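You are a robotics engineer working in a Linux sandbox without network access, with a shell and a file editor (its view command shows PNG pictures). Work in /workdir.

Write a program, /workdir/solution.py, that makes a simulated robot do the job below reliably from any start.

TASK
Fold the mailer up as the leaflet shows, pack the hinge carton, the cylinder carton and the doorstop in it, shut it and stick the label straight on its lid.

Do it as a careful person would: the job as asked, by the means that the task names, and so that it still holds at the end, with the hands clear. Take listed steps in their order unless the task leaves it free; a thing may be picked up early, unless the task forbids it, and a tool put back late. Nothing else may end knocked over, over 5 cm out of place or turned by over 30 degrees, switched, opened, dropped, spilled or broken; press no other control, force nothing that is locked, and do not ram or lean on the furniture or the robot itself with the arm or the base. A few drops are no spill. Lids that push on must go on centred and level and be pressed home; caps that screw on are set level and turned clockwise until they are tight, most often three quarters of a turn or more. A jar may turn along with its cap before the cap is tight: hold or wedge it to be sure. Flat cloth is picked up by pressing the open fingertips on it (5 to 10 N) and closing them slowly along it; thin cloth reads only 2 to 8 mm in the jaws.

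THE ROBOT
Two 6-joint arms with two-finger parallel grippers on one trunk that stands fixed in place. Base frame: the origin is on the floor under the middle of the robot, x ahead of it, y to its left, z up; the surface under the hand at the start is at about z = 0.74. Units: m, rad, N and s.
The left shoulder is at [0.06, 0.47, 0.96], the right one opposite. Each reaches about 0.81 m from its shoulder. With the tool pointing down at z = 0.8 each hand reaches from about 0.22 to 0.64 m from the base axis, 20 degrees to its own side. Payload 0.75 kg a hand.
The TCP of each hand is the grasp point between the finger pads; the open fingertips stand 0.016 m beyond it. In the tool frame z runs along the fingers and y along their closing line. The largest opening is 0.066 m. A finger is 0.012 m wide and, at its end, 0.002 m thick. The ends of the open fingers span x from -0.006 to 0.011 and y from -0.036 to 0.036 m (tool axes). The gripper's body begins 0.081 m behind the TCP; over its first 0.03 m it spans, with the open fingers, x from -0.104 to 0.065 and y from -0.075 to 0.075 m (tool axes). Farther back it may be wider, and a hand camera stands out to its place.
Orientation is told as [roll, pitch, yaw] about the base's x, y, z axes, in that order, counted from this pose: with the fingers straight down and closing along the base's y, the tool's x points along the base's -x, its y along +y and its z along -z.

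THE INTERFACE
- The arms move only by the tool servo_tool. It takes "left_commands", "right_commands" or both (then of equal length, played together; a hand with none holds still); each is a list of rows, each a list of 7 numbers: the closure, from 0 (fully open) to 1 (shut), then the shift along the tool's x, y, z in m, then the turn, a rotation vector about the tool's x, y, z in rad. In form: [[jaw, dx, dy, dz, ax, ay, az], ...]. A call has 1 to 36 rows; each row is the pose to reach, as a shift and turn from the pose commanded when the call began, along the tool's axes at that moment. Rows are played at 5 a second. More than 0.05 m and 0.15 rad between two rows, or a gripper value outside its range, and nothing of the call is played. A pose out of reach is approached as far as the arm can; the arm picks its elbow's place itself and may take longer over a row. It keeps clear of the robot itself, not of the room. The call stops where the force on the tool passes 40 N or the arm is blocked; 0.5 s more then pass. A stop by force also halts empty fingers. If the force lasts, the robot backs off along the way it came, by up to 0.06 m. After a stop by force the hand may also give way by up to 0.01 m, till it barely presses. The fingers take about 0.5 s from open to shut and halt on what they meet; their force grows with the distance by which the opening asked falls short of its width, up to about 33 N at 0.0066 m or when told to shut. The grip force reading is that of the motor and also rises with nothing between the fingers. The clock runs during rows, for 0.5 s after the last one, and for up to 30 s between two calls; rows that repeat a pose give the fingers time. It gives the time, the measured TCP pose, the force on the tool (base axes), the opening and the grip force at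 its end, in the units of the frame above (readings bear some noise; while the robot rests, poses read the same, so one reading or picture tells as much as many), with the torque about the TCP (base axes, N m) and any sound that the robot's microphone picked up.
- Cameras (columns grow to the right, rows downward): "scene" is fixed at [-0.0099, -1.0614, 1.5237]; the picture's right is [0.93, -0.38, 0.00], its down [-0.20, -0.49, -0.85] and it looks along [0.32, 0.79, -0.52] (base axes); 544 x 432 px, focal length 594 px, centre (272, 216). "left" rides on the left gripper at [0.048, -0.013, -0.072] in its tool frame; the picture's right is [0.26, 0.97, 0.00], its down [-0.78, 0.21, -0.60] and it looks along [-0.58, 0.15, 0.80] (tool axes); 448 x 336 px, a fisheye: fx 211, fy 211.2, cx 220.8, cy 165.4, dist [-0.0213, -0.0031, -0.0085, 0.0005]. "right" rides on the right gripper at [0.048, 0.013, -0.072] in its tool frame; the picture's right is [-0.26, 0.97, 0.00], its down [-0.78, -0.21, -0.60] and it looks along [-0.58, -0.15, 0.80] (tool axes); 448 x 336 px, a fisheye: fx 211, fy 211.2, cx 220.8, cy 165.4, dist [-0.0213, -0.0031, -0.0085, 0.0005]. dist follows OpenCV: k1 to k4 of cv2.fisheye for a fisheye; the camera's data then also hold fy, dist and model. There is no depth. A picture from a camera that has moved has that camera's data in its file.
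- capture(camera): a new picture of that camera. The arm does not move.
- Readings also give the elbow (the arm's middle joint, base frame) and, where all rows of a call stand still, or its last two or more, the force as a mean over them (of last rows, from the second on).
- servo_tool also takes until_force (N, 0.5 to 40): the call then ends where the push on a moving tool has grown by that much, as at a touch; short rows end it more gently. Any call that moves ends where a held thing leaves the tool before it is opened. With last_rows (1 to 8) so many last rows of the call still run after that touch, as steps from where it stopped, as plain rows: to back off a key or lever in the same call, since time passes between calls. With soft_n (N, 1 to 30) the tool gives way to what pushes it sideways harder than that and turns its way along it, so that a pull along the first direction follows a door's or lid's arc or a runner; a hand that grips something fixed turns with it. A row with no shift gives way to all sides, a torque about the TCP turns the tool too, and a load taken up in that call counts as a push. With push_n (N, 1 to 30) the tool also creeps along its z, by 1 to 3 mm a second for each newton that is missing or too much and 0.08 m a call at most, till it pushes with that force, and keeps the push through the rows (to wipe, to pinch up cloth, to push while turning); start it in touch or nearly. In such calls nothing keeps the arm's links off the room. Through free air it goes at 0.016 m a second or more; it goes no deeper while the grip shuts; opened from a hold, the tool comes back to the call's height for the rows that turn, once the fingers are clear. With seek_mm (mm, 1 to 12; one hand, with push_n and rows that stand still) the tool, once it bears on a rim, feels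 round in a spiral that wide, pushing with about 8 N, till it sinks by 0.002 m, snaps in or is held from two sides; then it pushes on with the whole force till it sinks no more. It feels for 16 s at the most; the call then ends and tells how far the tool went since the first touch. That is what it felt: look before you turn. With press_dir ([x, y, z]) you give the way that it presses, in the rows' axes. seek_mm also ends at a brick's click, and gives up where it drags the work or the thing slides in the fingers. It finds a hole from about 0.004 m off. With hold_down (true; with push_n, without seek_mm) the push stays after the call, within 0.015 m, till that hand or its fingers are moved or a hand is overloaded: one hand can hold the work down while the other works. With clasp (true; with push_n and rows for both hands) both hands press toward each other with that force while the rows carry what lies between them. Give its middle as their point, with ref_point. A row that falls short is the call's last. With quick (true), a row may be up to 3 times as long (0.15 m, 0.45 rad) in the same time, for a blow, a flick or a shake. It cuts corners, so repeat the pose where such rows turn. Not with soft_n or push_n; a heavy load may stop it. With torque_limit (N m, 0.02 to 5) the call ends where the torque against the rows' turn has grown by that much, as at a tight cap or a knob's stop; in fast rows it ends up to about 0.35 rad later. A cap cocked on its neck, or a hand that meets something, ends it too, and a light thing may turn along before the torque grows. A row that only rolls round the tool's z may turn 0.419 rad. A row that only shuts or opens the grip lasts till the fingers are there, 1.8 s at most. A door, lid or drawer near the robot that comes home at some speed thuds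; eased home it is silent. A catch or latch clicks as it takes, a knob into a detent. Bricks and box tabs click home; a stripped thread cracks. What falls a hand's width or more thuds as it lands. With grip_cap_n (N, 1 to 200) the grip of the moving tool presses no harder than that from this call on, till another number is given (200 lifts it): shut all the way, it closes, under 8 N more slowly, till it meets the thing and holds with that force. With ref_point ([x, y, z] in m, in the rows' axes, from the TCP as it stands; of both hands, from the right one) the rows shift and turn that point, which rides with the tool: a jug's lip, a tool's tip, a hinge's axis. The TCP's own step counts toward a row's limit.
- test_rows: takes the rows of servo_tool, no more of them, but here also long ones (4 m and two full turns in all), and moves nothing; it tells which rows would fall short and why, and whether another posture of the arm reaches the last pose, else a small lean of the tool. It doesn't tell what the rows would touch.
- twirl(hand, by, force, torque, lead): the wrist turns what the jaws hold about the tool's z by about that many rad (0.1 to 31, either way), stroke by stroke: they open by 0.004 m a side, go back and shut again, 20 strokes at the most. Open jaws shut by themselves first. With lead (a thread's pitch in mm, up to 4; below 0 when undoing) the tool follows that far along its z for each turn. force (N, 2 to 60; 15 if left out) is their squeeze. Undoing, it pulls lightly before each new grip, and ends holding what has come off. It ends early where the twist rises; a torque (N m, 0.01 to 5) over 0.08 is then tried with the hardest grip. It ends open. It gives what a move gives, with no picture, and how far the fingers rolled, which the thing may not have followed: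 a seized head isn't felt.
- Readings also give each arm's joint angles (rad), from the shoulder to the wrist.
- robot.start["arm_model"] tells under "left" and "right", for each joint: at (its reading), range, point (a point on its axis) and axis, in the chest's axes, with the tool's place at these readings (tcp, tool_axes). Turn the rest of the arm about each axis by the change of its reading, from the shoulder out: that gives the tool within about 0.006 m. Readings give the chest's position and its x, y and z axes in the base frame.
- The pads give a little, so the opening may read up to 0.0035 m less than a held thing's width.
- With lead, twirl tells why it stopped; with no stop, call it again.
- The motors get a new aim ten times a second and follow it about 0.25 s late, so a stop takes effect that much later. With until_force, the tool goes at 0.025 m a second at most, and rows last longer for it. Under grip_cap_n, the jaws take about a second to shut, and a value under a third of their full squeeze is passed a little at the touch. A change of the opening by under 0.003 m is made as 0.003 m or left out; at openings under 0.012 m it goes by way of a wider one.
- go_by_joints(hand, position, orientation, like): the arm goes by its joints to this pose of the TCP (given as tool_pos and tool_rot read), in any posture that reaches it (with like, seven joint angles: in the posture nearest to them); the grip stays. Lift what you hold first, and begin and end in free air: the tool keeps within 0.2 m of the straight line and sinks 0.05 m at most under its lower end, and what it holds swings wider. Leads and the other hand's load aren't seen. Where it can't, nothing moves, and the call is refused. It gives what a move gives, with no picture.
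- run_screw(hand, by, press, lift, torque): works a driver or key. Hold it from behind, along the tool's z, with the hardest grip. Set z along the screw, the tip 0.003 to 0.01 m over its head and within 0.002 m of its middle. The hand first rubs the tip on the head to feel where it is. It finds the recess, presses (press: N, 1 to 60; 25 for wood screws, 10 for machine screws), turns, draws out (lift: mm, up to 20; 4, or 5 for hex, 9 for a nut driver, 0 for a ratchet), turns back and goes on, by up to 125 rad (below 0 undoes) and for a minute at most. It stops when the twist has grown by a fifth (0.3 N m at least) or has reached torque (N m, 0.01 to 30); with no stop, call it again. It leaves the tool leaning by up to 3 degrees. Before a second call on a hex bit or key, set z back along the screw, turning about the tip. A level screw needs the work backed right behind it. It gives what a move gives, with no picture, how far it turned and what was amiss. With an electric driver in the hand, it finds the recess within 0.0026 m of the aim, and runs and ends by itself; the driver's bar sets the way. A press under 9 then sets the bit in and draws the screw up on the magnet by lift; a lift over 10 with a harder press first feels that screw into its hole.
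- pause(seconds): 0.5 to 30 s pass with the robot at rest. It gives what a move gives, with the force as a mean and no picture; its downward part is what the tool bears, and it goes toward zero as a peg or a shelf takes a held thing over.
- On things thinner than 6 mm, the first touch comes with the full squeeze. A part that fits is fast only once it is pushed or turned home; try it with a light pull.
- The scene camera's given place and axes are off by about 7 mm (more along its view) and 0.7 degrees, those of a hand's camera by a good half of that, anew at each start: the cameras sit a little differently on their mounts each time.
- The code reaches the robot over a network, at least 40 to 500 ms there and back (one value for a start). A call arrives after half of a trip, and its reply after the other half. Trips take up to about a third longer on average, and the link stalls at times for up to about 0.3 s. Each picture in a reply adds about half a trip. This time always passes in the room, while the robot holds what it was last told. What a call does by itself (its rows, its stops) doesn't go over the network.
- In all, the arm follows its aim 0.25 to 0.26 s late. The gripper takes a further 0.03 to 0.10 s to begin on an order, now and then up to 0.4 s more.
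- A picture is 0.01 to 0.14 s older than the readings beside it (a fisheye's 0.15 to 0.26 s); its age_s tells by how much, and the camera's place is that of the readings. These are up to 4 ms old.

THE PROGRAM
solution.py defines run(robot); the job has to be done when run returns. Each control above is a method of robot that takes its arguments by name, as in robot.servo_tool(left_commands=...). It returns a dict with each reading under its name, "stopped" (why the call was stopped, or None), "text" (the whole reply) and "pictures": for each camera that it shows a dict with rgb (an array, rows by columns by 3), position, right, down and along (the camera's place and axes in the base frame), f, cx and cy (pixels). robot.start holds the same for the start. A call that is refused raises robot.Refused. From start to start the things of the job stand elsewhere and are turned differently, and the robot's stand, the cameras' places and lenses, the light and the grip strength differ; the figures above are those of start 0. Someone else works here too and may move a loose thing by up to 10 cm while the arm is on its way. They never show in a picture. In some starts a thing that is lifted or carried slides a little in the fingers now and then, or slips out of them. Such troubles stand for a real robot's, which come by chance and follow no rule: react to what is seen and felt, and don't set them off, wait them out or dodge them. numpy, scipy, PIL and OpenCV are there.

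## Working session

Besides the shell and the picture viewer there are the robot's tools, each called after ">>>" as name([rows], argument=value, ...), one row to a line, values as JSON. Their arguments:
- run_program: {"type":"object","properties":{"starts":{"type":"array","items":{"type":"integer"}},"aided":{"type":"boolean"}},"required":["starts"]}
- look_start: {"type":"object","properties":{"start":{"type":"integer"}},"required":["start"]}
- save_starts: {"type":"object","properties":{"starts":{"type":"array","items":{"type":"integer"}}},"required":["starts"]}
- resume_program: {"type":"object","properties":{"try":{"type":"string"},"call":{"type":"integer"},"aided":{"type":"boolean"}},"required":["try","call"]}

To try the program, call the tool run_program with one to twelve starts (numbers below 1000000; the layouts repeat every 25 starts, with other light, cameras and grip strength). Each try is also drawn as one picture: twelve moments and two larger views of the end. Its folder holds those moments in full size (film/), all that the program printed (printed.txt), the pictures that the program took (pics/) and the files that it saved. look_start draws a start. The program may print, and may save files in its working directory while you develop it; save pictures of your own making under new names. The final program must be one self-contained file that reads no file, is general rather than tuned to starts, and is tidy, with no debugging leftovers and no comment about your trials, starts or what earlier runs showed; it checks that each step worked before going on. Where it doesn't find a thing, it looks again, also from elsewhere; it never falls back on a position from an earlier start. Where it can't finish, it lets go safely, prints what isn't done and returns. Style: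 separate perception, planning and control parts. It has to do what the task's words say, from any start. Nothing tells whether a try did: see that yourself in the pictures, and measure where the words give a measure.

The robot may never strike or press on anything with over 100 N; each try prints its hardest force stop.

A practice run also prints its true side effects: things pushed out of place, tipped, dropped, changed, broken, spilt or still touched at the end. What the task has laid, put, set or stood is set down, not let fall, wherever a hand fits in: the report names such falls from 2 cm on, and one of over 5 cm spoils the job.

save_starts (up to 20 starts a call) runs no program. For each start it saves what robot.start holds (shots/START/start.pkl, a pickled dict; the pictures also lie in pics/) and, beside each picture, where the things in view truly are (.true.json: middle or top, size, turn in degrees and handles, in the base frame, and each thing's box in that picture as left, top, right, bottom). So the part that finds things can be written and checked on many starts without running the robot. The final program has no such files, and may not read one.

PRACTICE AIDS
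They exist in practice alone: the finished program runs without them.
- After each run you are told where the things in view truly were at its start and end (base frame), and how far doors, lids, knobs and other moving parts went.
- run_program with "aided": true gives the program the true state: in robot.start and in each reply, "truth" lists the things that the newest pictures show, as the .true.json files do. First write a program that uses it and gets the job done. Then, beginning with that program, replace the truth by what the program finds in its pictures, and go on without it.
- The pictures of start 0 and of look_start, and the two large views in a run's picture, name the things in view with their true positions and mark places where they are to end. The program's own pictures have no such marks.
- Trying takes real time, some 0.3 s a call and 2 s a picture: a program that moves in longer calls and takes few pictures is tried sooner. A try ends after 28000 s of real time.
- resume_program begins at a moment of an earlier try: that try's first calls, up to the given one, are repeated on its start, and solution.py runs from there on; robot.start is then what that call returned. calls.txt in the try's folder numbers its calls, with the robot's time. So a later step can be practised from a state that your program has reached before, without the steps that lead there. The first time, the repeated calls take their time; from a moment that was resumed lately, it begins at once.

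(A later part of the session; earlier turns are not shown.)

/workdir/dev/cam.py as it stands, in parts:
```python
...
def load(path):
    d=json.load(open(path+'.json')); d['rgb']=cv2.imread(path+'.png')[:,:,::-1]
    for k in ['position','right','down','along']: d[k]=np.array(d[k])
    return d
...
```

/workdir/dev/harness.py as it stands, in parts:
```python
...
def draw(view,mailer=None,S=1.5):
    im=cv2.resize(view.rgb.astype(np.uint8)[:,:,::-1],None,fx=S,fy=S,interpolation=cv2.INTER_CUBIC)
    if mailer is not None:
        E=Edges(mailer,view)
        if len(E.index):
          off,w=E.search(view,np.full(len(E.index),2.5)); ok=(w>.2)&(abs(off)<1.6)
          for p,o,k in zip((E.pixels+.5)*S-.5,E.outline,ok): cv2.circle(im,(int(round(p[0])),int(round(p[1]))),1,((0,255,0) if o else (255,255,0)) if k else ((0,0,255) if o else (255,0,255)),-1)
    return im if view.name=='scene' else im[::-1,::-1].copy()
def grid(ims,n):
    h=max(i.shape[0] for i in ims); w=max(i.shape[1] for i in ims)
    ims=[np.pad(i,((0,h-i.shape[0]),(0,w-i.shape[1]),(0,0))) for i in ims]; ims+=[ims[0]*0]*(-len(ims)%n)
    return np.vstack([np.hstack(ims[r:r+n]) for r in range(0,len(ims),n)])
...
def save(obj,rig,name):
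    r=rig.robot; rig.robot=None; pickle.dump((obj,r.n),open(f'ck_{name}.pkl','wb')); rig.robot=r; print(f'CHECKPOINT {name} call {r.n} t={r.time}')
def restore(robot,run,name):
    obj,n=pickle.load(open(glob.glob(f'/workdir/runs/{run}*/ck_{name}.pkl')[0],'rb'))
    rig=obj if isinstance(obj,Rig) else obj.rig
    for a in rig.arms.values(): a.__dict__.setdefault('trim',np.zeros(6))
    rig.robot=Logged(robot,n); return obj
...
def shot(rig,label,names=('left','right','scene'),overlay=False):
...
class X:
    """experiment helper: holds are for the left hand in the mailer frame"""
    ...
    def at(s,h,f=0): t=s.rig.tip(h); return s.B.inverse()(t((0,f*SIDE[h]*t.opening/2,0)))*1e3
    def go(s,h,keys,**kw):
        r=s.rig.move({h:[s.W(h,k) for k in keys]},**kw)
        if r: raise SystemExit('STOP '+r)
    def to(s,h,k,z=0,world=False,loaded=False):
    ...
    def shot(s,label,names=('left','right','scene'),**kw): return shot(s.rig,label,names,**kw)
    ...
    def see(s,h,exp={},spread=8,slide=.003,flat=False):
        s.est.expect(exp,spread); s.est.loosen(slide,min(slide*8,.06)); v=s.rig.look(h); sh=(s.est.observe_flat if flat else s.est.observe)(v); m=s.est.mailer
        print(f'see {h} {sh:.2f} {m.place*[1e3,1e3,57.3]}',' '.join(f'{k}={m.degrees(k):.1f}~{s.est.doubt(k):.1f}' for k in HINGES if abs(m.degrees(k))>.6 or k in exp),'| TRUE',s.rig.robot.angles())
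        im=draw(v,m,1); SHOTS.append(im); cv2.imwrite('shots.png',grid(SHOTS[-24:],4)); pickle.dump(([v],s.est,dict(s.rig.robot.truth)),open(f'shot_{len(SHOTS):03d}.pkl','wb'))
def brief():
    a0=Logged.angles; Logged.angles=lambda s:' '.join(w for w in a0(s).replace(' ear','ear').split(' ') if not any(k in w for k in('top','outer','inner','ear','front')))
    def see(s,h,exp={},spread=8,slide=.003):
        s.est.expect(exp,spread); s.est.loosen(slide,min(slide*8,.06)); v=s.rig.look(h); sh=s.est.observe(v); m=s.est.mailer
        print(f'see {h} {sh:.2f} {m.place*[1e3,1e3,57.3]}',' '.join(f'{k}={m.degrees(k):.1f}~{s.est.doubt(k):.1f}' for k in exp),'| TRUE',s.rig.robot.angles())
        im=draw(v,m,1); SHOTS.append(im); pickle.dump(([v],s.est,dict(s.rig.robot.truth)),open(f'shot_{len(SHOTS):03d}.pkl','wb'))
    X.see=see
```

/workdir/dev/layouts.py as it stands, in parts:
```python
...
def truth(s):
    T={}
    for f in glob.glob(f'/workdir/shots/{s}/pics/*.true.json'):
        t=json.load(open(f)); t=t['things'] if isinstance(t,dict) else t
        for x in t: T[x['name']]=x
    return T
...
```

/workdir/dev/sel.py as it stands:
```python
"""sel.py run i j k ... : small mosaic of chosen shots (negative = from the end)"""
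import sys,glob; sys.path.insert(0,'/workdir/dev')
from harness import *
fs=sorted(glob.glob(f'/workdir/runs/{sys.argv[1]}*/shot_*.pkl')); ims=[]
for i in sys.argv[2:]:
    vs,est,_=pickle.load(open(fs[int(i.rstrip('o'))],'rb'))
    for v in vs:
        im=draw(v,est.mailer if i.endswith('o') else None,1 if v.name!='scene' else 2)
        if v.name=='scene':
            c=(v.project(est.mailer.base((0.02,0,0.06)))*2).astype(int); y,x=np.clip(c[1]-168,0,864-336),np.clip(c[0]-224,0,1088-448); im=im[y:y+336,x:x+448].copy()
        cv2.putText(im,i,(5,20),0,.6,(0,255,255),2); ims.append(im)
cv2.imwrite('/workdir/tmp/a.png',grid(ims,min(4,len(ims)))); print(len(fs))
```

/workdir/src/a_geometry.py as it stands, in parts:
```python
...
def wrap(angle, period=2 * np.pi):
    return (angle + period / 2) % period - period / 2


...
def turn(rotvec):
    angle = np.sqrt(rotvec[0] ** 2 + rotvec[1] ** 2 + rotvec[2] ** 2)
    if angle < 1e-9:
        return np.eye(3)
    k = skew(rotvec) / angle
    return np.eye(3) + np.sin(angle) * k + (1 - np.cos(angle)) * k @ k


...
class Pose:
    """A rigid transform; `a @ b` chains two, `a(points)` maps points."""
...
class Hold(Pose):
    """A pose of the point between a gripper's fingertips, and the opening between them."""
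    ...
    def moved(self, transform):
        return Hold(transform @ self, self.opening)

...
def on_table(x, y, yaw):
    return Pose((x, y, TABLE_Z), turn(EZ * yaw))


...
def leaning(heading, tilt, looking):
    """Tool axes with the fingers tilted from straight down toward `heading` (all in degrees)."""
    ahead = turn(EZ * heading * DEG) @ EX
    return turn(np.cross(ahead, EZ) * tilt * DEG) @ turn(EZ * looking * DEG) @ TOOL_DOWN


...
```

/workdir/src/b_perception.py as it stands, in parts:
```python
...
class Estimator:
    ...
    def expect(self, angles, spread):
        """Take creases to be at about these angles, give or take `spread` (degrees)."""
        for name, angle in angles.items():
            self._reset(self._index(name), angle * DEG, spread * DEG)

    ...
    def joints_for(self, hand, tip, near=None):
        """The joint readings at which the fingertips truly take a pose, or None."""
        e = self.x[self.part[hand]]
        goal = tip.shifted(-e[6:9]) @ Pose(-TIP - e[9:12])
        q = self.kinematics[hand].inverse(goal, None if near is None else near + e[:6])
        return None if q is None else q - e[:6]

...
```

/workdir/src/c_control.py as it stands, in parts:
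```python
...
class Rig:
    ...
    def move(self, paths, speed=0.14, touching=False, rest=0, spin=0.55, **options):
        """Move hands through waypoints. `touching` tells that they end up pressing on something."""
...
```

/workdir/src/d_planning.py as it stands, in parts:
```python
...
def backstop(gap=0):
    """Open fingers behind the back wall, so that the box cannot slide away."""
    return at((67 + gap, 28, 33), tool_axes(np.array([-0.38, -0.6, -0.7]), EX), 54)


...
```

>>> resume_program(try="060_start21", call=376, aided=true)

```text
start 21: the program ran to its end; ended at 532 s after 40 calls; force stops 0; side effects: order box back is still touched; picture: runs/061_start21/film.png
truly, at the start (base frame, m): mailer middle [0.353, -0.014, 0.741], turned -85.0 degrees; hinge carton middle [0.369, 0.321, 0.749], turned 62.0 degrees; mailer inside top [0.357, -0.014, 0.743], turned -85.0 degrees; cylinder carton middle [0.471, 0.327, 0.75], turned -37.0 degrees; doorstop middle [0.607, 0.208, 0.75], turned -28.0 degrees; label middle [0.446, -0.392, 0.815], turned -84.0 degrees; mailer right outer wall middle [0.365, -0.149, 0.741], turned to 0.0 degrees (shut 90.0, open 0.0); mailer right front ear middle [0.272, -0.149, 0.741], turned to -0.0 degrees (shut 90.0, open 0.0); mailer right wall top middle [0.368, -0.184, 0.741], turned to 0.0 degrees (shut 90.0, open 0.0); mailer front wall middle [0.26, -0.023, 0.741], turned to 0.0 degrees (shut 90.0, open 0.0); mailer right back ear middle [0.455, -0.133, 0.741], turned to 0.0 degrees (shut 90.0, open 0.0); mailer right inner wall middle [0.371, -0.218, 0.741], turned to 0.0 degrees (shut 90.0, open 0.0); mailer back wall middle [0.445, -0.006, 0.741], turned to -0.0 degrees (shut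 90.0, open 0.0); mailer left outer wall middle [0.341, 0.12, 0.741], turned to 0.0 degrees (shut 90.0, open 0.0); mailer left front ear middle [0.25, 0.104, 0.741], turned to -0.0 degrees (shut 90.0, open 0.0); mailer right lid wing middle [0.547, -0.113, 0.741], turned to 0.0 degrees (shut 90.0, open 0.0)
truly, at the end (base frame, m): cylinder carton middle [0.471, 0.327, 0.75], turned -37.0 degrees; doorstop middle [0.607, 0.208, 0.75], turned -28.0 degrees; label middle [0.446, -0.392, 0.815], turned -84.0 degrees; mailer back wall middle [0.423, -0.002, 0.773], turned to 91.2 degrees (shut 90.0, open 0.0); mailer left back ear middle [0.398, 0.098, 0.771], turned to 89.6 degrees (shut 90.0, open 0.0); mailer lid middle [0.362, -0.001, 0.802], turned to 91.0 degrees (shut 90.0, open 0.0); mailer left lid wing middle [0.365, 0.091, 0.779], turned to 89.1 degrees (shut 90.0, open 0.0); mailer left inner wall middle [0.364, 0.096, 0.775], turned to 98.3 degrees (shut 90.0, open 0.0); mailer left wall top middle [0.365, 0.099, 0.805], turned to 80.9 degrees (shut 90.0, open 0.0); mailer left outer wall middle [0.365, 0.103, 0.773], turned to 89.6 degrees (shut 90.0, open 0.0); mailer front wall middle [0.3, 0.001, 0.773], turned to 89.2 degrees (shut 90.0, open 0.0); mailer tuck flap middle [0.303, 0.001, 0.772], turned to 88.6 degrees (shut 90.0, open 0.0); mailer right wall top middle [0.359, -0.101, 0.805], turned to 80.8 degrees (shut 90.0, open 0.0); mailer right lid wing middle [0.36, -0.093, 0.779], turned to 89.1 degrees (shut 90.0, open 0.0); mailer right front ear middle [0.325, -0.1, 0.772], turned to 89.5 degrees (shut 90.0, open 0.0); mailer right inner wall middle [0.36, -0.097, 0.775], turned to 98.5 degrees (shut 90.0, open 0.0)
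truly, parts that move: mailer right outer wall turns from 90 (shut) to 0 (open) degrees: 0 at the start, 0 to 89.6 on the way, 89.6 at the end; mailer right front ear turns from 90 (shut) to 0 (open) degrees: -0 at the start, -0 to 89.5 on the way, 89.5 at the end; mailer right wall top turns from 90 (shut) to 0 (open) degrees: 0 at the start, 0 to 80.8 on the way, 80.8 at the end; mailer front wall turns from 90 (shut) to 0 (open) degrees: 0 at the start, 0 to 89.5 on the way, 89.2 at the end; mailer right back ear turns from 90 (shut) to 0 (open) degrees: 0 at the start, 0 to 0 on the way, 0 at the end; mailer right inner wall turns from 90 (shut) to 0 (open) degrees: 0 at the start, 0 to 98.5 on the way, 98.5 at the end; mailer back wall turns from 90 (shut) to 0 (open) degrees: -0 at the start, -0 to 91.2 on the way, 91.2 at the end; mailer left outer wall turns from 90 (shut) to 0 (open) degrees: 0 at the start, 0 to 89.6 on the way, 89.6 at the end
[1.2 0.3 1.7] lid mailer [0.36, -0.001, 0.741] -2.0 t0 back=91 lid=27 Lwing=87 Rwing=84 tuck=42
[2.7 0.1 2.8] lid mailer [0.36, -0.001, 0.741] -2.0 t0 tuck=45 back=91 lid=42 Lwing=88 Rwing=88
[1.  1.5 5.4] lid2 | mailer [0.36, -0.001, 0.741] -2.0 t0 tuck=53 back=91 lid=50 Lwing=88 Rwing=88 | l:[67.  28.8 32.2] Fz-4 o54.0 r:[-42.5  17.5 147.9] Fz4 o49.8
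[-1.7  2.5  3.3] lid mailer [0.36, -0.001, 0.741] -2.0 t0 tuck=66 back=91 lid=53 Lwing=88
[-3.7  3.4  3.1] lid mailer [0.361, 0.0, 0.741] -2.0 t0 tuck=81 back=91 lid=55 Lwing=88
[-5.3  3.8  4.1] lid mailer [0.362, 0.001, 0.741] -2.0 t0 tuck=94 back=91 lid=56 Lwing=88
[-6.   5.   4.5] lid6 | mailer [0.362, 0.001, 0.741] -2.0 t0 tuck=110 back=91 lid=54 Lwing=88 | l:[68.1 29.6 32.6] Fz-5 o54.0 r:[-31.7  21.  112.6] Fz6 o38.2
[-3.9  4.9  5.6] lid mailer [0.362, 0.001, 0.741] -2.0 t0 tuck=112 back=91 lid=60 Lwing=88
[-2.   4.8  6. ] lid8 | mailer [0.362, 0.001, 0.741] -2.0 t0 tuck=108 back=91 lid=65 Lwing=88 | l:[68.4 29.4 33.8] Fz-4 o54.0 r:[-38.2  20.8  94.4] Fz6 o35.7
CHECKPOINT in call 407 t=523.5
85 mailer [0.362, 0.0, 0.741] -1.0 t0 back=91 tuck=98 lid=79 Lwing=89
pressed | back=91 tuck=89 lid=91 Lwing=89 | l:[68.6 29.3 34.3] Fz-3 o54.0 r:[-46.8  17.8  65.6] Fz3 o38.8
free | back=91 lid=91 Lwing=89 tuck=89 Rwing=89 | l:[68.  28.3 35.4] Fz-3 o54.0 r:[-40.5   0.9 125.4] Fz-4 o39.0
CHECKPOINT shut call 416 t=531.9
heard: click, clickheard: click, click
```

```bash
cd /workdir; python dev/sel.py 061 1 2 3 4
```

```text
5
```

View /workdir/tmp/a.png

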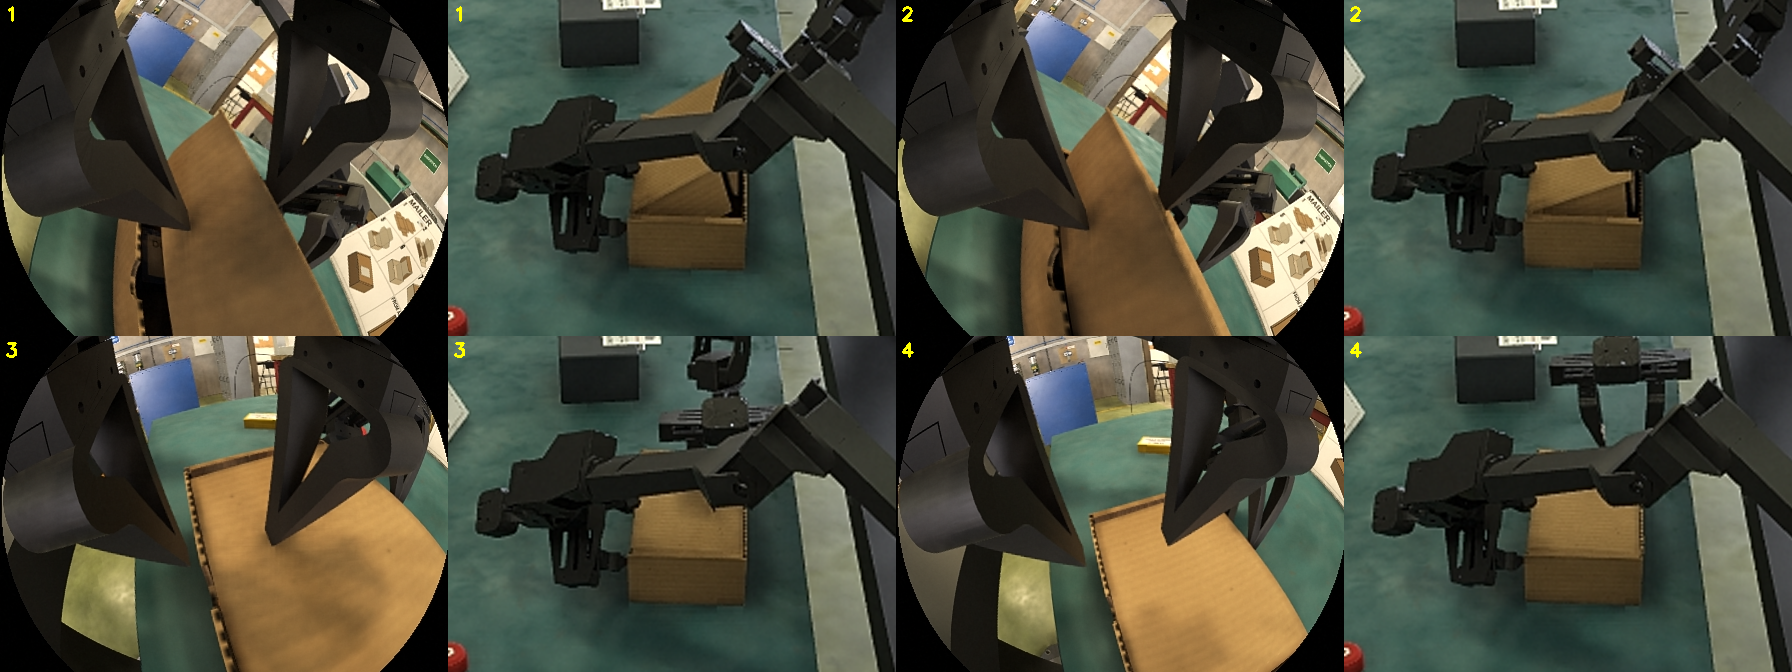

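```bash
cd /workdir; python - <<'E'
import json
t=json.load(open('shots/21/pics/000_scene.true.json'))
for x in (t['things'] if isinstance(t,dict) else t):
    if 'label' in x['name'] or 'feed' in x['name']: print(x)
if isinstance(t,dict): print({k:v for k,v in t.items() if k!='things'})
E
cat > solution.py <<'E'
import sys; sys.path.insert(0,'/workdir/dev')
from steps import *
def run(robot):
    rig=restore(robot,'061','shut'); x=X(rig); brief()
    x.est.expect({'lid':91,'tuck':89,'left wing':89,'right wing':89},1)
    x.go(L,[backstop(16)]); x.to(L,at((-20,190,190),leaning(-70,10,-60))); x.see(L,{},slide=.004)
    F=on_table(.446,-.392,6*DEG); save(rig,rig,'clear')
    for p,a in (((-20,0,160),leaning(0,0,0)),((-50,0,100),leaning(0,45,0)),((-60,20,85),leaning(-60,60,-60)),((-60,0,85),leaning(0,75,180))):
        k=at(p,a).moved(F)
        if x.est.joints_for(R,k) is None: print('noik',p); continue
        x.to(R,k,world=True); x.shot('label',(R,))
E
```

```text
{'name': 'label', 'centre': [0.446, -0.392, 0.815], 'size': [0.062, 0.08, 0.0], 'yaw': -84.0, 'tilt': 0, 'foot_top_z': [0.815, 0.816], 'box': [249, 143, 279, 154]}
{'time_s': 0.0}
```

>>> resume_program(try="061_start21", call=416, aided=true)

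```text
start 21: the program crashed; ended at 560 s after 11 calls; force stops 0; side effects: none; picture: runs/062_start21/film.png
truly, at the start (base frame, m): mailer middle [0.353, -0.014, 0.741], turned -85.0 degrees; hinge carton middle [0.369, 0.321, 0.749], turned 62.0 degrees; mailer inside top [0.357, -0.014, 0.743], turned -85.0 degrees; cylinder carton middle [0.471, 0.327, 0.75], turned -37.0 degrees; doorstop middle [0.607, 0.208, 0.75], turned -28.0 degrees; label middle [0.446, -0.392, 0.815], turned -84.0 degrees; mailer right outer wall middle [0.365, -0.149, 0.741], turned to 0.0 degrees (shut 90.0, open 0.0); mailer right front ear middle [0.272, -0.149, 0.741], turned to -0.0 degrees (shut 90.0, open 0.0); mailer right wall top middle [0.368, -0.184, 0.741], turned to 0.0 degrees (shut 90.0, open 0.0); mailer front wall middle [0.26, -0.023, 0.741], turned to 0.0 degrees (shut 90.0, open 0.0); mailer right back ear middle [0.455, -0.133, 0.741], turned to 0.0 degrees (shut 90.0, open 0.0); mailer right inner wall middle [0.371, -0.218, 0.741], turned to 0.0 degrees (shut 90.0, open 0.0); mailer back wall middle [0.445, -0.006, 0.741], turned to -0.0 degrees (shut 90.0, open 0.0); mailer left outer wall middle [0.341, 0.12, 0.741], turned to 0.0 degrees (shut 90.0, open 0.0); mailer left front ear middle [0.25, 0.104, 0.741], turned to -0.0 degrees (shut 90.0, open 0.0); mailer right lid wing middle [0.547, -0.113, 0.741], turned to 0.0 degrees (shut 90.0, open 0.0)
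truly, at the end (base frame, m): cylinder carton middle [0.471, 0.327, 0.75], turned -37.0 degrees; doorstop middle [0.607, 0.208, 0.75], turned -28.0 degrees; label middle [0.446, -0.392, 0.815], turned -84.0 degrees; label feeder middle [0.489, -0.387, 0.777], turned -84.0 degrees; mailer left wall top middle [0.365, 0.099, 0.805], turned to 80.9 degrees (shut 90.0, open 0.0); mailer left outer wall middle [0.365, 0.103, 0.773], turned to 89.6 degrees (shut 90.0, open 0.0); mailer left lid wing middle [0.365, 0.091, 0.779], turned to 89.1 degrees (shut 90.0, open 0.0); mailer left inner wall middle [0.364, 0.096, 0.775], turned to 98.3 degrees (shut 90.0, open 0.0); mailer lid middle [0.362, -0.001, 0.802], turned to 91.0 degrees (shut 90.0, open 0.0); mailer front wall middle [0.3, 0.001, 0.773], turned to 89.2 degrees (shut 90.0, open 0.0); mailer right wall top middle [0.359, -0.101, 0.805], turned to 80.8 degrees (shut 90.0, open 0.0); mailer right outer wall middle [0.359, -0.104, 0.773], turned to 89.6 degrees (shut 90.0, open 0.0); mailer right inner wall middle [0.36, -0.097, 0.775], turned to 98.5 degrees (shut 90.0, open 0.0)
truly, parts that move: mailer right outer wall turns from 90 (shut) to 0 (open) degrees: 0 at the start, 0 to 89.6 on the way, 89.6 at the end; mailer right front ear turns from 90 (shut) to 0 (open) degrees: -0 at the start, -0 to -0 on the way, -0 at the end; mailer right wall top turns from 90 (shut) to 0 (open) degrees: 0 at the start, 0 to 80.8 on the way, 80.8 at the end; mailer front wall turns from 90 (shut) to 0 (open) degrees: 0 at the start, 0 to 89.5 on the way, 89.2 at the end; mailer right back ear turns from 90 (shut) to 0 (open) degrees: 0 at the start, 0 to 0 on the way, 0 at the end; mailer right inner wall turns from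 90 (shut) to 0 (open) degrees: 0 at the start, 0 to 98.5 on the way, 98.5 at the end; mailer back wall turns from 90 (shut) to 0 (open) degrees: -0 at the start, -0 to 91.2 on the way, 91.2 at the end; mailer left outer wall turns from 90 (shut) to 0 (open) degrees: 0 at the start, 0 to 89.6 on the way, 89.6 at the end
see left 0.88 [365.8   3.5  -1.3]  | TRUE mailer [0.362, -0.001, 0.741] -1.0 t0 back=91 lid=91 Lwing=89 tuck=89 Rwing=89
CHECKPOINT clear call 419 t=537.5
label | Lwing=89 lid=91 back=91 | l:[-21.  191.6 189.7] Fz-0 o65.9 r:[  68.2 -394.5  158.3] Fz-2 o65.9
label | Lwing=89 lid=91 | l:[-21.4 192.  189.5] Fz-1 o65.9 r:[  39.3 -397.8  101.8] Fz-5 o65.9
label | Lwing=89 lid=91 | l:[-21.7 192.2 189.7] Fz-1 o65.9 r:[  27.9 -379.9   84.7] Fz4 o65.9
  [427] right hand out of reach, approached as far as the arm can: row 7 (row 7: the arm would meet the robot's body; short by 0.015 m and 0.122 rad)
  [427] the right forearm leant on something, up to 19 N
STOP out of reach
```

```bash
cd /workdir; python - <<'E'
import sys,glob; sys.path.insert(0,'/workdir/dev')
from harness import *
ims=[]
for f in sorted(glob.glob('runs/062*/shot_*.pkl')):
    vs,est,_=pickle.load(open(f,'rb'))
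    for v in vs: ims.append(draw(v,None,1.9))
cv2.imwrite('tmp/a.png',grid(ims,2))
E
```

```text
(no output)
```

View /workdir/tmp/a.png

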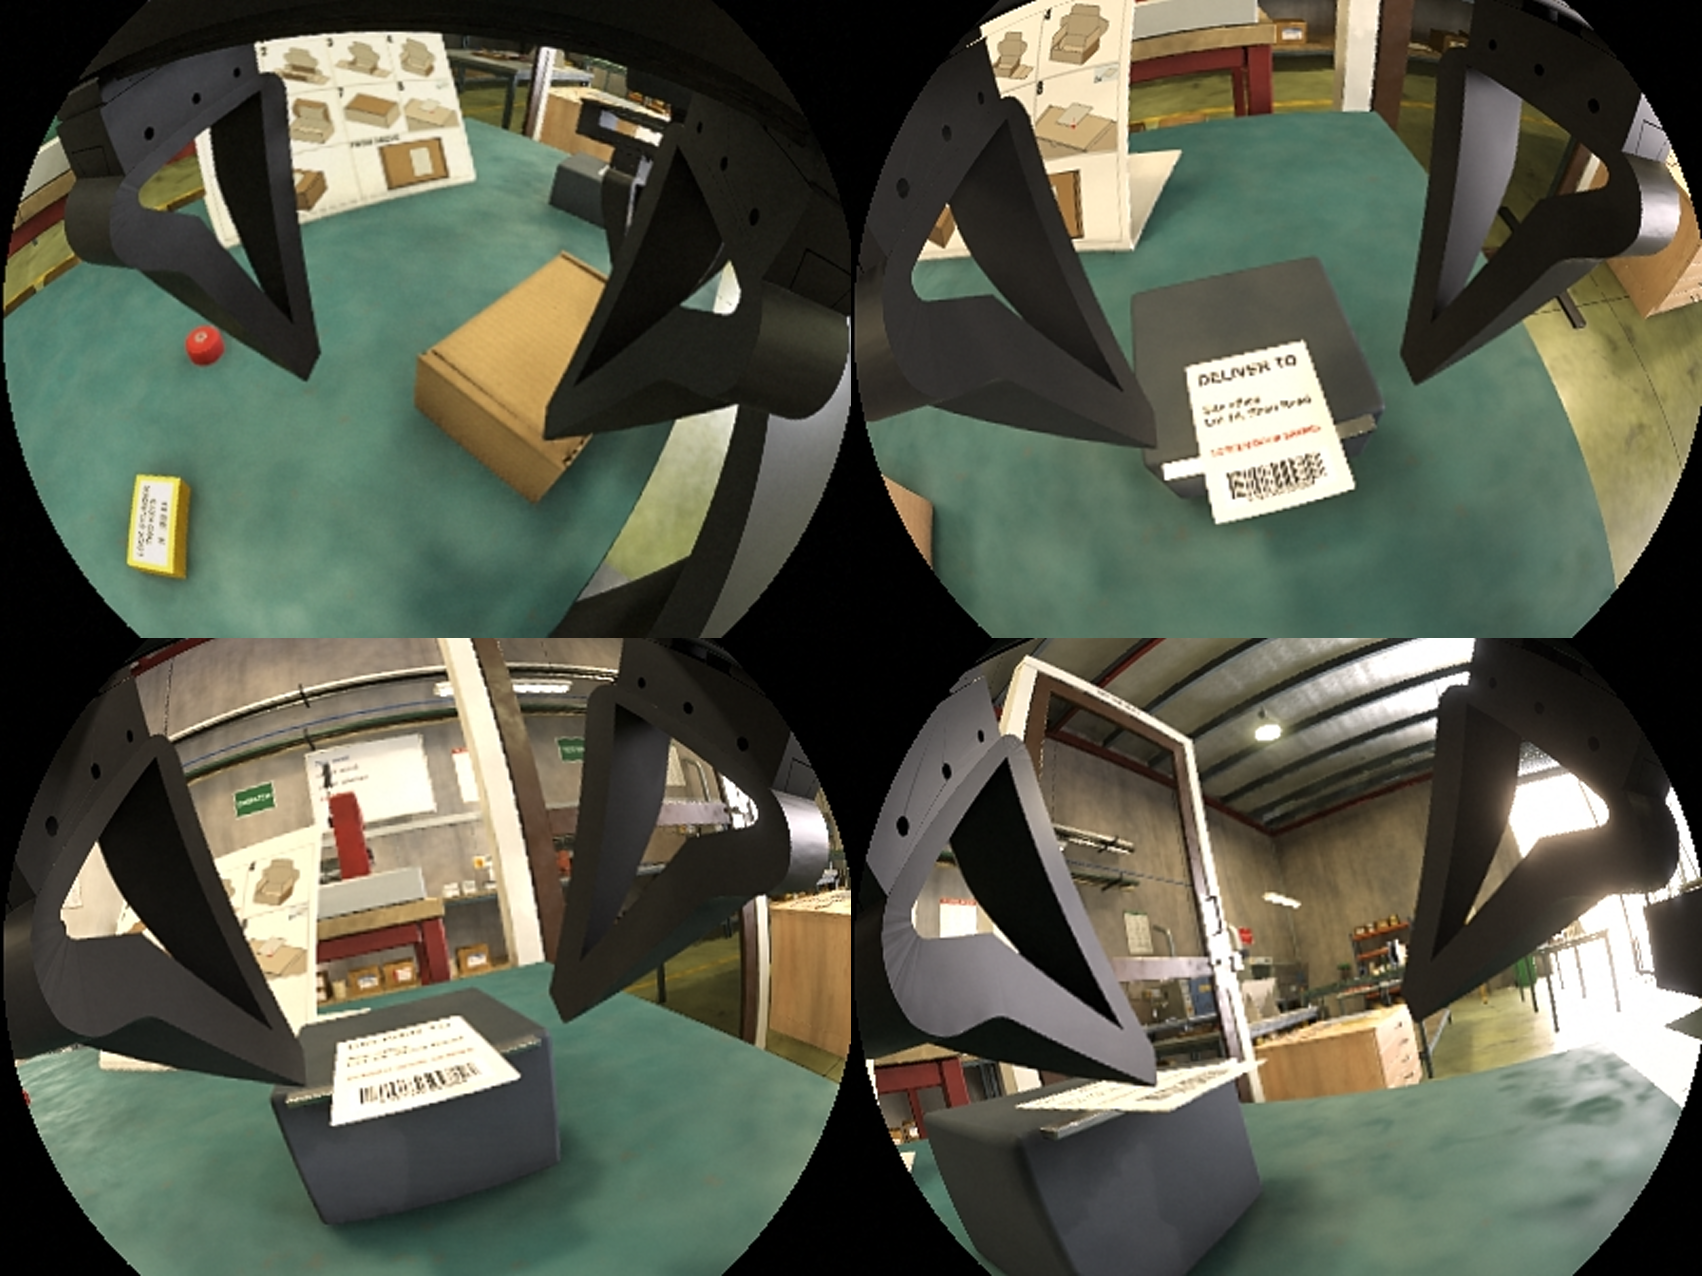

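```bash
cd /workdir; cat dev/layouts.py; python - <<'E'
import sys; sys.path.insert(0,'/workdir/dev')
from harness import *
from layouts import *
for s in range(25):
    t=truth(s); f=lambda n:(f"{t[n]['centre'][0]:.2f},{t[n]['centre'][1]:+.2f},{wrap((t[n]['yaw']+90)*DEG)/DEG:+4.0f}" if n in t else '      -        ')
    print(f'{s:2d}',*[n[:3]+' '+f(n)+' |' for n in('mailer','label','hinge carton','cylinder carton','doorstop')],[n for n in t if 'mailer' not in n and n not in('label','hinge carton','cylinder carton','doorstop')][:3])
E
```

```text
import sys,json; sys.path.insert(0,'/workdir/dev')
from harness import *
def truth(s):
    T={}
    for f in glob.glob(f'/workdir/shots/{s}/pics/*.true.json'):
        t=json.load(open(f)); t=t['things'] if isinstance(t,dict) else t
        for x in t: T[x['name']]=x
    return T
class Fake:
    def __init__(s,n): s.start=pickle.load(open(f'/workdir/shots/{n}/start.pkl','rb'))
if __name__=='__main__':
  ims=[]
  for s in range(25):
    T=truth(s); r=Fake(s); rig=Rig(r)
    cell=.0036; c0=np.array([.05,-.62]); size=(240,345)
    im=0
    v=rig.view('scene',r.start['pictures']['scene']); v.hidden[:]=False
    im=np.dstack([top_view(v,v.rgb[...,k],c0,size,cell,.74) for k in (2,1,0)]).astype(np.uint8).copy()
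    px=lambda p:np.round((np.array(p)[...,:2]-c0)[...,::-1]/cell).astype(np.int32)
    m=T['mailer']; M=Mailer([*m['centre'][:2],(m['yaw']+90)*DEG],{k:0 for k in HINGES})
    for n in PANELS: cv2.polylines(im,[px(M.corners(n))],True,(0,255,255),1)
    for n,col in (('hinge carton',(255,128,0)),('cylinder carton',(0,255,0)),('doorstop',(0,0,255)),('label',(255,255,255))):
        if n in T:
            t=T[n]; F=on_table(*t['centre'][:2],t['yaw']*DEG); a,b=np.array(t['size'][:2])/2
            cv2.polylines(im,[px(F([(a,b,0),(a,-b,0),(-a,-b,0),(-a,b,0)]))],True,col,1)
            if n=='label':
                F=on_table(*t['centre'][:2],(t['yaw']+90)*DEG); cv2.polylines(im,[px(F([(.103,.06,0),(.103,-.06,0),(-.017,-.06,0),(-.017,.06,0)]))],True,(255,0,255),1)
    cv2.line(im,px([.175,-.62]),px([.175,.62]),(0,0,255),1); cv2.circle(im,px([.36,0]),3,(0,0,255),-1)
    im=im[::-1,::-1].copy(); cv2.putText(im,str(s),(5,20),0,.6,(255,255,255),2); ims.append(im)
  cv2.imwrite('/workdir/tmp/a.png',grid(ims,5))
 0 mai 0.32,-0.03,  -5 | lab 0.44,-0.43, -13 | hin 0.52,+0.21, -22 | cyl 0.52,+0.38, -62 | doo 0.62,+0.12,+162 | []
 1 mai 0.29,+0.16,  +3 | lab 0.51,-0.20, -36 | hin 0.30,+0.49,  -7 | cyl 0.53,+0.35, -78 | doo 0.55,+0.49, -17 | []
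 2 mai 0.27,-0.08, +25 | lab 0.46,-0.36, +21 | hin 0.47,+0.15, -92 | cyl 0.53,+0.22, -92 | doo 0.32,+0.41,-106 | []
 3 mai 0.36,-0.13, -33 | lab 0.32,-0.48,  -5 | hin 0.41,+0.27, +36 | cyl 0.30,+0.19, +67 | doo 0.29,+0.31, -19 | []
 4 mai 0.26,+0.05,  -5 | lab 0.44,-0.34, +31 | hin 0.38,+0.41,+153 | cyl 0.52,+0.23, -32 | doo 0.27,+0.38, -74 | []
 5 mai 0.33,-0.02, +31 | lab 0.49,-0.28, -27 | hin 0.48,+0.24,+179 | cyl 0.38,+0.34, +14 | doo 0.28,+0.38, +59 | []
 6 mai 0.31,-0.09, -20 | lab 0.39,-0.49,  -7 | hin 0.51,+0.33, +10 | cyl 0.30,+0.35,  -8 | doo 0.43,+0.20,-159 | []
 7 mai 0.30,-0.04, +15 | lab 0.36,-0.40, +25 | hin 0.47,+0.40,+166 | cyl 0.51,+0.27,-162 | doo 0.33,+0.34,+103 | []
 8 mai 0.31,-0.00,  +3 | lab 0.54,-0.41, -33 | hin 0.42,+0.22,-117 | cyl 0.60,+0.23, +85 | doo 0.34,+0.37,-118 | []
 9 mai 0.33,-0.02,  -5 | lab 0.62,-0.26, +12 | hin 0.36,+0.31, +32 | cyl 0.52,+0.36, +57 | doo 0.58,+0.25, -72 | []
10 mai 0.29,+0.01,  -1 | lab 0.40,-0.30, -10 | hin 0.30,+0.32,-134 | cyl 0.43,+0.29, -39 | doo 0.42,+0.40, -51 | []
11 mai 0.32,-0.07,  +8 | lab 0.48,-0.44, +17 | hin 0.32,+0.23, -82 | cyl 0.35,+0.34, -94 | doo 0.44,+0.15, +44 | []
12 mai 0.26,-0.01, -24 | lab 0.44,-0.41, +27 | hin 0.39,+0.38,+136 | cyl 0.58,+0.16, -19 | doo 0.33,+0.26, -62 | []
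13 mai 0.35,-0.00,  -1 | lab 0.53,-0.29, -12 | hin 0.31,+0.35,-118 | cyl 0.44,+0.29, +37 | doo 0.59,+0.30, +61 | []
14 mai 0.34,+0.09, -27 | lab 0.49,-0.20,  +0 | hin 0.33,+0.54,+179 | cyl 0.37,+0.42,-166 | doo 0.27,+0.42, +86 | []
15 mai 0.27,-0.03,  -6 | lab 0.39,-0.43,  +9 | hin 0.31,+0.38,+122 | cyl 0.43,+0.18, +17 | doo 0.57,+0.20, -63 | []
16 mai 0.31,+0.04, -24 | lab 0.56,-0.27,  +3 | hin 0.32,+0.29,+144 | cyl 0.42,+0.36,  -5 | doo 0.57,+0.14, -14 | []
17 mai 0.30,+0.10,  -1 | lab 0.48,-0.23, +36 | hin 0.55,+0.27,-119 | cyl 0.32,+0.40,+139 | doo 0.42,+0.47,-122 | []
18 mai 0.29,+0.10, +24 | lab 0.48,-0.31,  +4 | hin 0.31,+0.51, -58 | cyl 0.51,+0.46, +92 | doo 0.42,+0.41,+156 | []
19 mai 0.29,-0.04,  +3 | lab 0.45,-0.36, -14 | hin 0.38,+0.20,  +3 | cyl 0.44,+0.35, +87 | doo 0.59,+0.19,-125 | []
20 mai 0.32,+0.05, +14 | lab 0.46,-0.26,  +9 | hin 0.30,+0.44, -88 | cyl 0.61,+0.30, -14 | doo 0.39,+0.31,  +1 | []
21 mai 0.35,-0.01,  +5 | lab 0.45,-0.39,  +6 | hin 0.37,+0.32,+152 | cyl 0.47,+0.33, +53 | doo 0.61,+0.21, +62 | []
22 mai 0.24,+0.01, +15 | lab 0.51,-0.28, -35 | hin 0.39,+0.42, +87 | cyl 0.49,+0.23,-150 | doo 0.35,+0.33, +34 | []
23 mai 0.29,+0.03,  +5 | lab 0.31,-0.27, -31 | hin 0.34,+0.37, +78 | cyl 0.49,+0.40, -85 | doo 0.33,+0.46,-120 | []
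24 mai 0.35,+0.08, -19 | lab 0.56,-0.27, +19 | hin 0.32,+0.33, +63 | cyl 0.54,+0.27,-123 | doo 0.44,+0.36, +91 | []
```

```bash
cd /workdir; python - <<'E'
import sys,glob; sys.path.insert(0,'/workdir/dev')
from harness import *
ims=[]
for s in range(25):
    im=cv2.imread(f'shots/{s}/pics/000_scene.png'); ims.append(cv2.resize(im,None,fx=.7,fy=.7,interpolation=cv2.INTER_AREA)); cv2.putText(ims[-1],str(s),(5,20),0,.7,(0,255,255),2)
cv2.imwrite('tmp/a.png',grid(ims,5))
E
```

```text
(no output)
```

View /workdir/tmp/a.png

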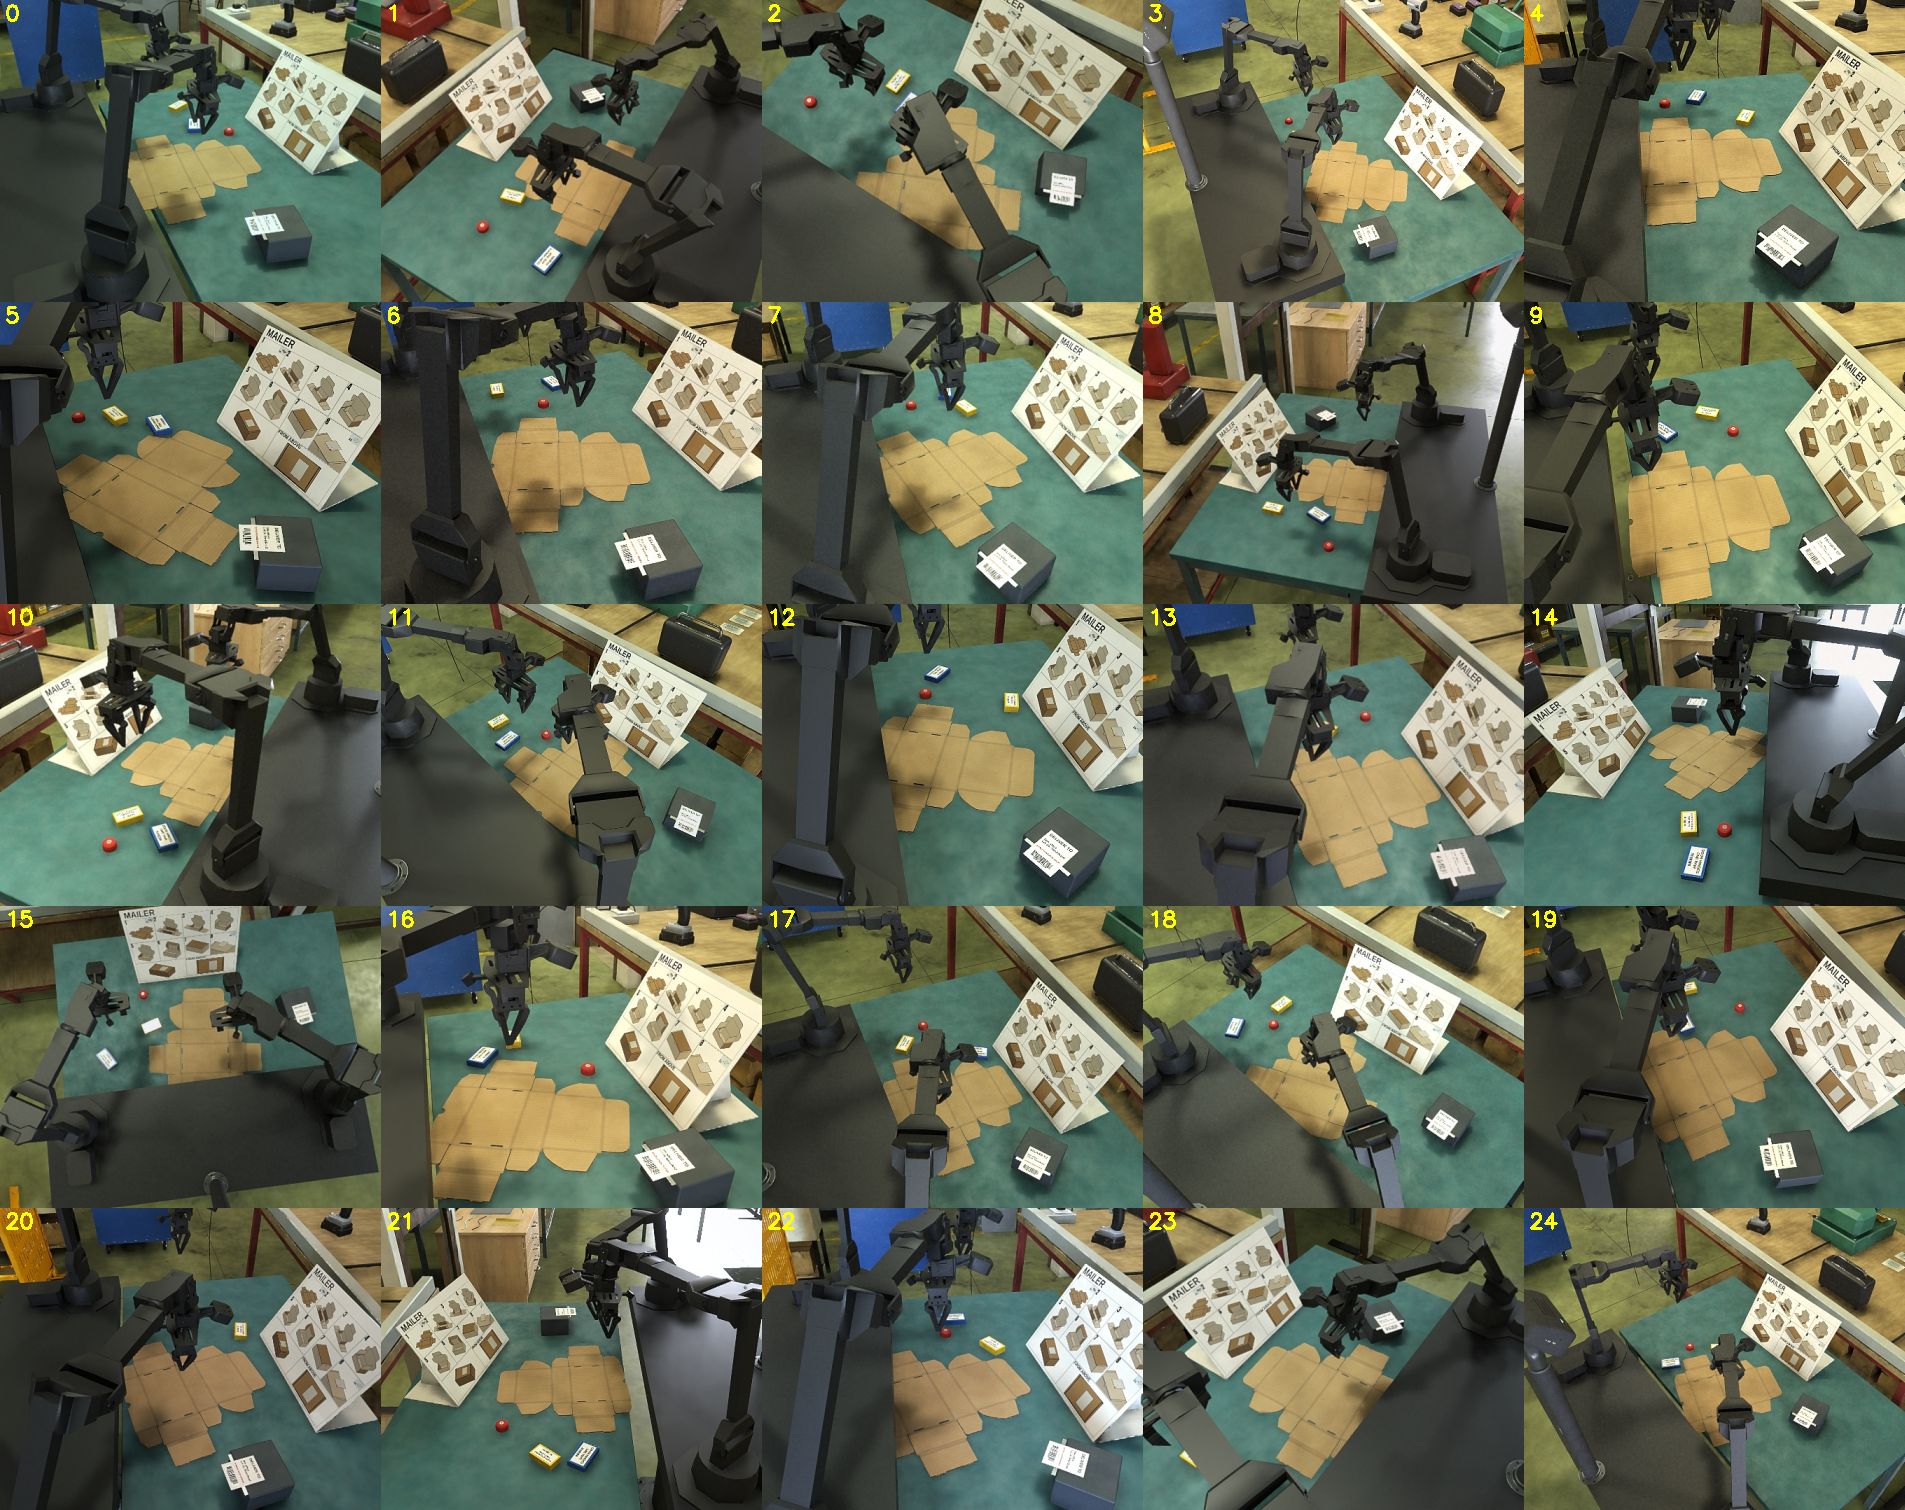

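```bash
cd /workdir; cat >> src/d_planning.py <<'E'


def label_axes(tilt, swivel=0):
    """Tool axes, in the label's frame, for a pinch on its near end (right hand)."""
    return turn(-EY * tilt * DEG) @ leaning(90, swivel, 90)
E
cat > solution.py <<'E'
import sys; sys.path.insert(0,'/workdir/dev')
from steps import *
def lab(rig):
    t=rig.robot.truth['label']; print('   label',t['centre'],t['yaw'],t['tilt'],t['size'],t['foot_top_z'])
def run(robot):
    rig=restore(robot,'062','clear'); x=X(rig); brief()
    F=on_table(.446+.004,-.392+.004,6*DEG); A=label_axes(45,15); f=int(-np.sign(A[0,1]))
    K=lambda px,z,o,t=45:at((px,0,z),label_axes(t,15),o,f).moved(F)
    x.to(L,Hold(Pose((.40,-.2,.90),leaning(-90,10,-90)),.066),world=True)
    x.to(R,K(-62,70,30),world=True); rig.move({R:[K(-55,62,30)]},speed=.06); rig.move({R:[K(-27,62,30)]},speed=.04,rest=1); x.shot('under',(L,R)); lab(rig)
    rig.move({R:[K(-27,76,30)]},speed=.03,rest=1); x.shot('raised',(L,R)); lab(rig)
    rig.move({R:[K(-27,77,14),K(-27,78,0)]},speed=.03,rest=3); x.shot('shut',(L,R)); lab(rig); save(rig,rig,'pinched')
    for px,z in((-25,100),(-15,125),(-15,165)):
        rig.move({R:[K(px,z,0)]},speed=.04,rest=1); x.shot('lift',(L,R)); lab(rig)
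    save(rig,rig,'lifted')
E
```

```text
(no output)
```

>>> resume_program(try="062_start21", call=419, aided=true)

```text
start 21: the program crashed; ended at 538 s after 0 calls; force stops 0; side effects: none; picture: runs/063_start21/film.png
truly, at the start (base frame, m): mailer middle [0.353, -0.014, 0.741], turned -85.0 degrees; hinge carton middle [0.369, 0.321, 0.749], turned 62.0 degrees; mailer inside top [0.357, -0.014, 0.743], turned -85.0 degrees; cylinder carton middle [0.471, 0.327, 0.75], turned -37.0 degrees; doorstop middle [0.607, 0.208, 0.75], turned -28.0 degrees; label middle [0.446, -0.392, 0.815], turned -84.0 degrees; mailer right outer wall middle [0.365, -0.149, 0.741], turned to 0.0 degrees (shut 90.0, open 0.0); mailer right front ear middle [0.272, -0.149, 0.741], turned to -0.0 degrees (shut 90.0, open 0.0); mailer right wall top middle [0.368, -0.184, 0.741], turned to 0.0 degrees (shut 90.0, open 0.0); mailer front wall middle [0.26, -0.023, 0.741], turned to 0.0 degrees (shut 90.0, open 0.0); mailer right back ear middle [0.455, -0.133, 0.741], turned to 0.0 degrees (shut 90.0, open 0.0); mailer right inner wall middle [0.371, -0.218, 0.741], turned to 0.0 degrees (shut 90.0, open 0.0); mailer back wall middle [0.445, -0.006, 0.741], turned to -0.0 degrees (shut 90.0, open 0.0); mailer left outer wall middle [0.341, 0.12, 0.741], turned to 0.0 degrees (shut 90.0, open 0.0); mailer left front ear middle [0.25, 0.104, 0.741], turned to -0.0 degrees (shut 90.0, open 0.0); mailer right lid wing middle [0.547, -0.113, 0.741], turned to 0.0 degrees (shut 90.0, open 0.0)
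truly, at the end (base frame, m): cylinder carton middle [0.471, 0.327, 0.75], turned -37.0 degrees; doorstop middle [0.607, 0.208, 0.75], turned -28.0 degrees; label middle [0.446, -0.392, 0.815], turned -84.0 degrees; mailer lid middle [0.362, -0.001, 0.802], turned to 91.0 degrees (shut 90.0, open 0.0); mailer front wall middle [0.3, 0.001, 0.773], turned to 89.2 degrees (shut 90.0, open 0.0); mailer tuck flap middle [0.303, 0.001, 0.772], turned to 88.6 degrees (shut 90.0, open 0.0); mailer left wall top middle [0.365, 0.099, 0.805], turned to 80.9 degrees (shut 90.0, open 0.0); mailer right wall top middle [0.359, -0.101, 0.805], turned to 80.8 degrees (shut 90.0, open 0.0); mailer left lid wing middle [0.365, 0.091, 0.779], turned to 89.1 degrees (shut 90.0, open 0.0); mailer right lid wing middle [0.36, -0.093, 0.779], turned to 89.1 degrees (shut 90.0, open 0.0); mailer back wall middle [0.423, -0.002, 0.773], turned to 91.2 degrees (shut 90.0, open 0.0); mailer left inner wall middle [0.364, 0.096, 0.775], turned to 98.3 degrees (shut 90.0, open 0.0); mailer right front ear middle [0.325, -0.1, 0.772], turned to 89.5 degrees (shut 90.0, open 0.0); mailer right inner wall middle [0.36, -0.097, 0.775], turned to 98.5 degrees (shut 90.0, open 0.0); mailer left outer wall middle [0.365, 0.103, 0.773], turned to 89.6 degrees (shut 90.0, open 0.0); mailer right outer wall middle [0.359, -0.104, 0.773], turned to 89.6 degrees (shut 90.0, open 0.0)
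truly, parts that move: mailer right outer wall turns from 90 (shut) to 0 (open) degrees: 0 at the start, 0 to 89.6 on the way, 89.6 at the end; mailer right front ear turns from 90 (shut) to 0 (open) degrees: -0 at the start, -0 to 89.5 on the way, 89.5 at the end; mailer right wall top turns from 90 (shut) to 0 (open) degrees: 0 at the start, 0 to 80.8 on the way, 80.8 at the end; mailer front wall turns from 90 (shut) to 0 (open) degrees: 0 at the start, 0 to 89.2 on the way, 89.2 at the end; mailer right back ear turns from 90 (shut) to 0 (open) degrees: 0 at the start, 0 to 0 on the way, 0 at the end; mailer right inner wall turns from 90 (shut) to 0 (open) degrees: 0 at the start, 0 to 98.5 on the way, 98.5 at the end; mailer back wall turns from 90 (shut) to 0 (open) degrees: -0 at the start, -0 to 91.2 on the way, 91.2 at the end; mailer left outer wall turns from 90 (shut) to 0 (open) degrees: 0 at the start, 0 to 89.6 on the way, 89.6 at the end
NOIK
```

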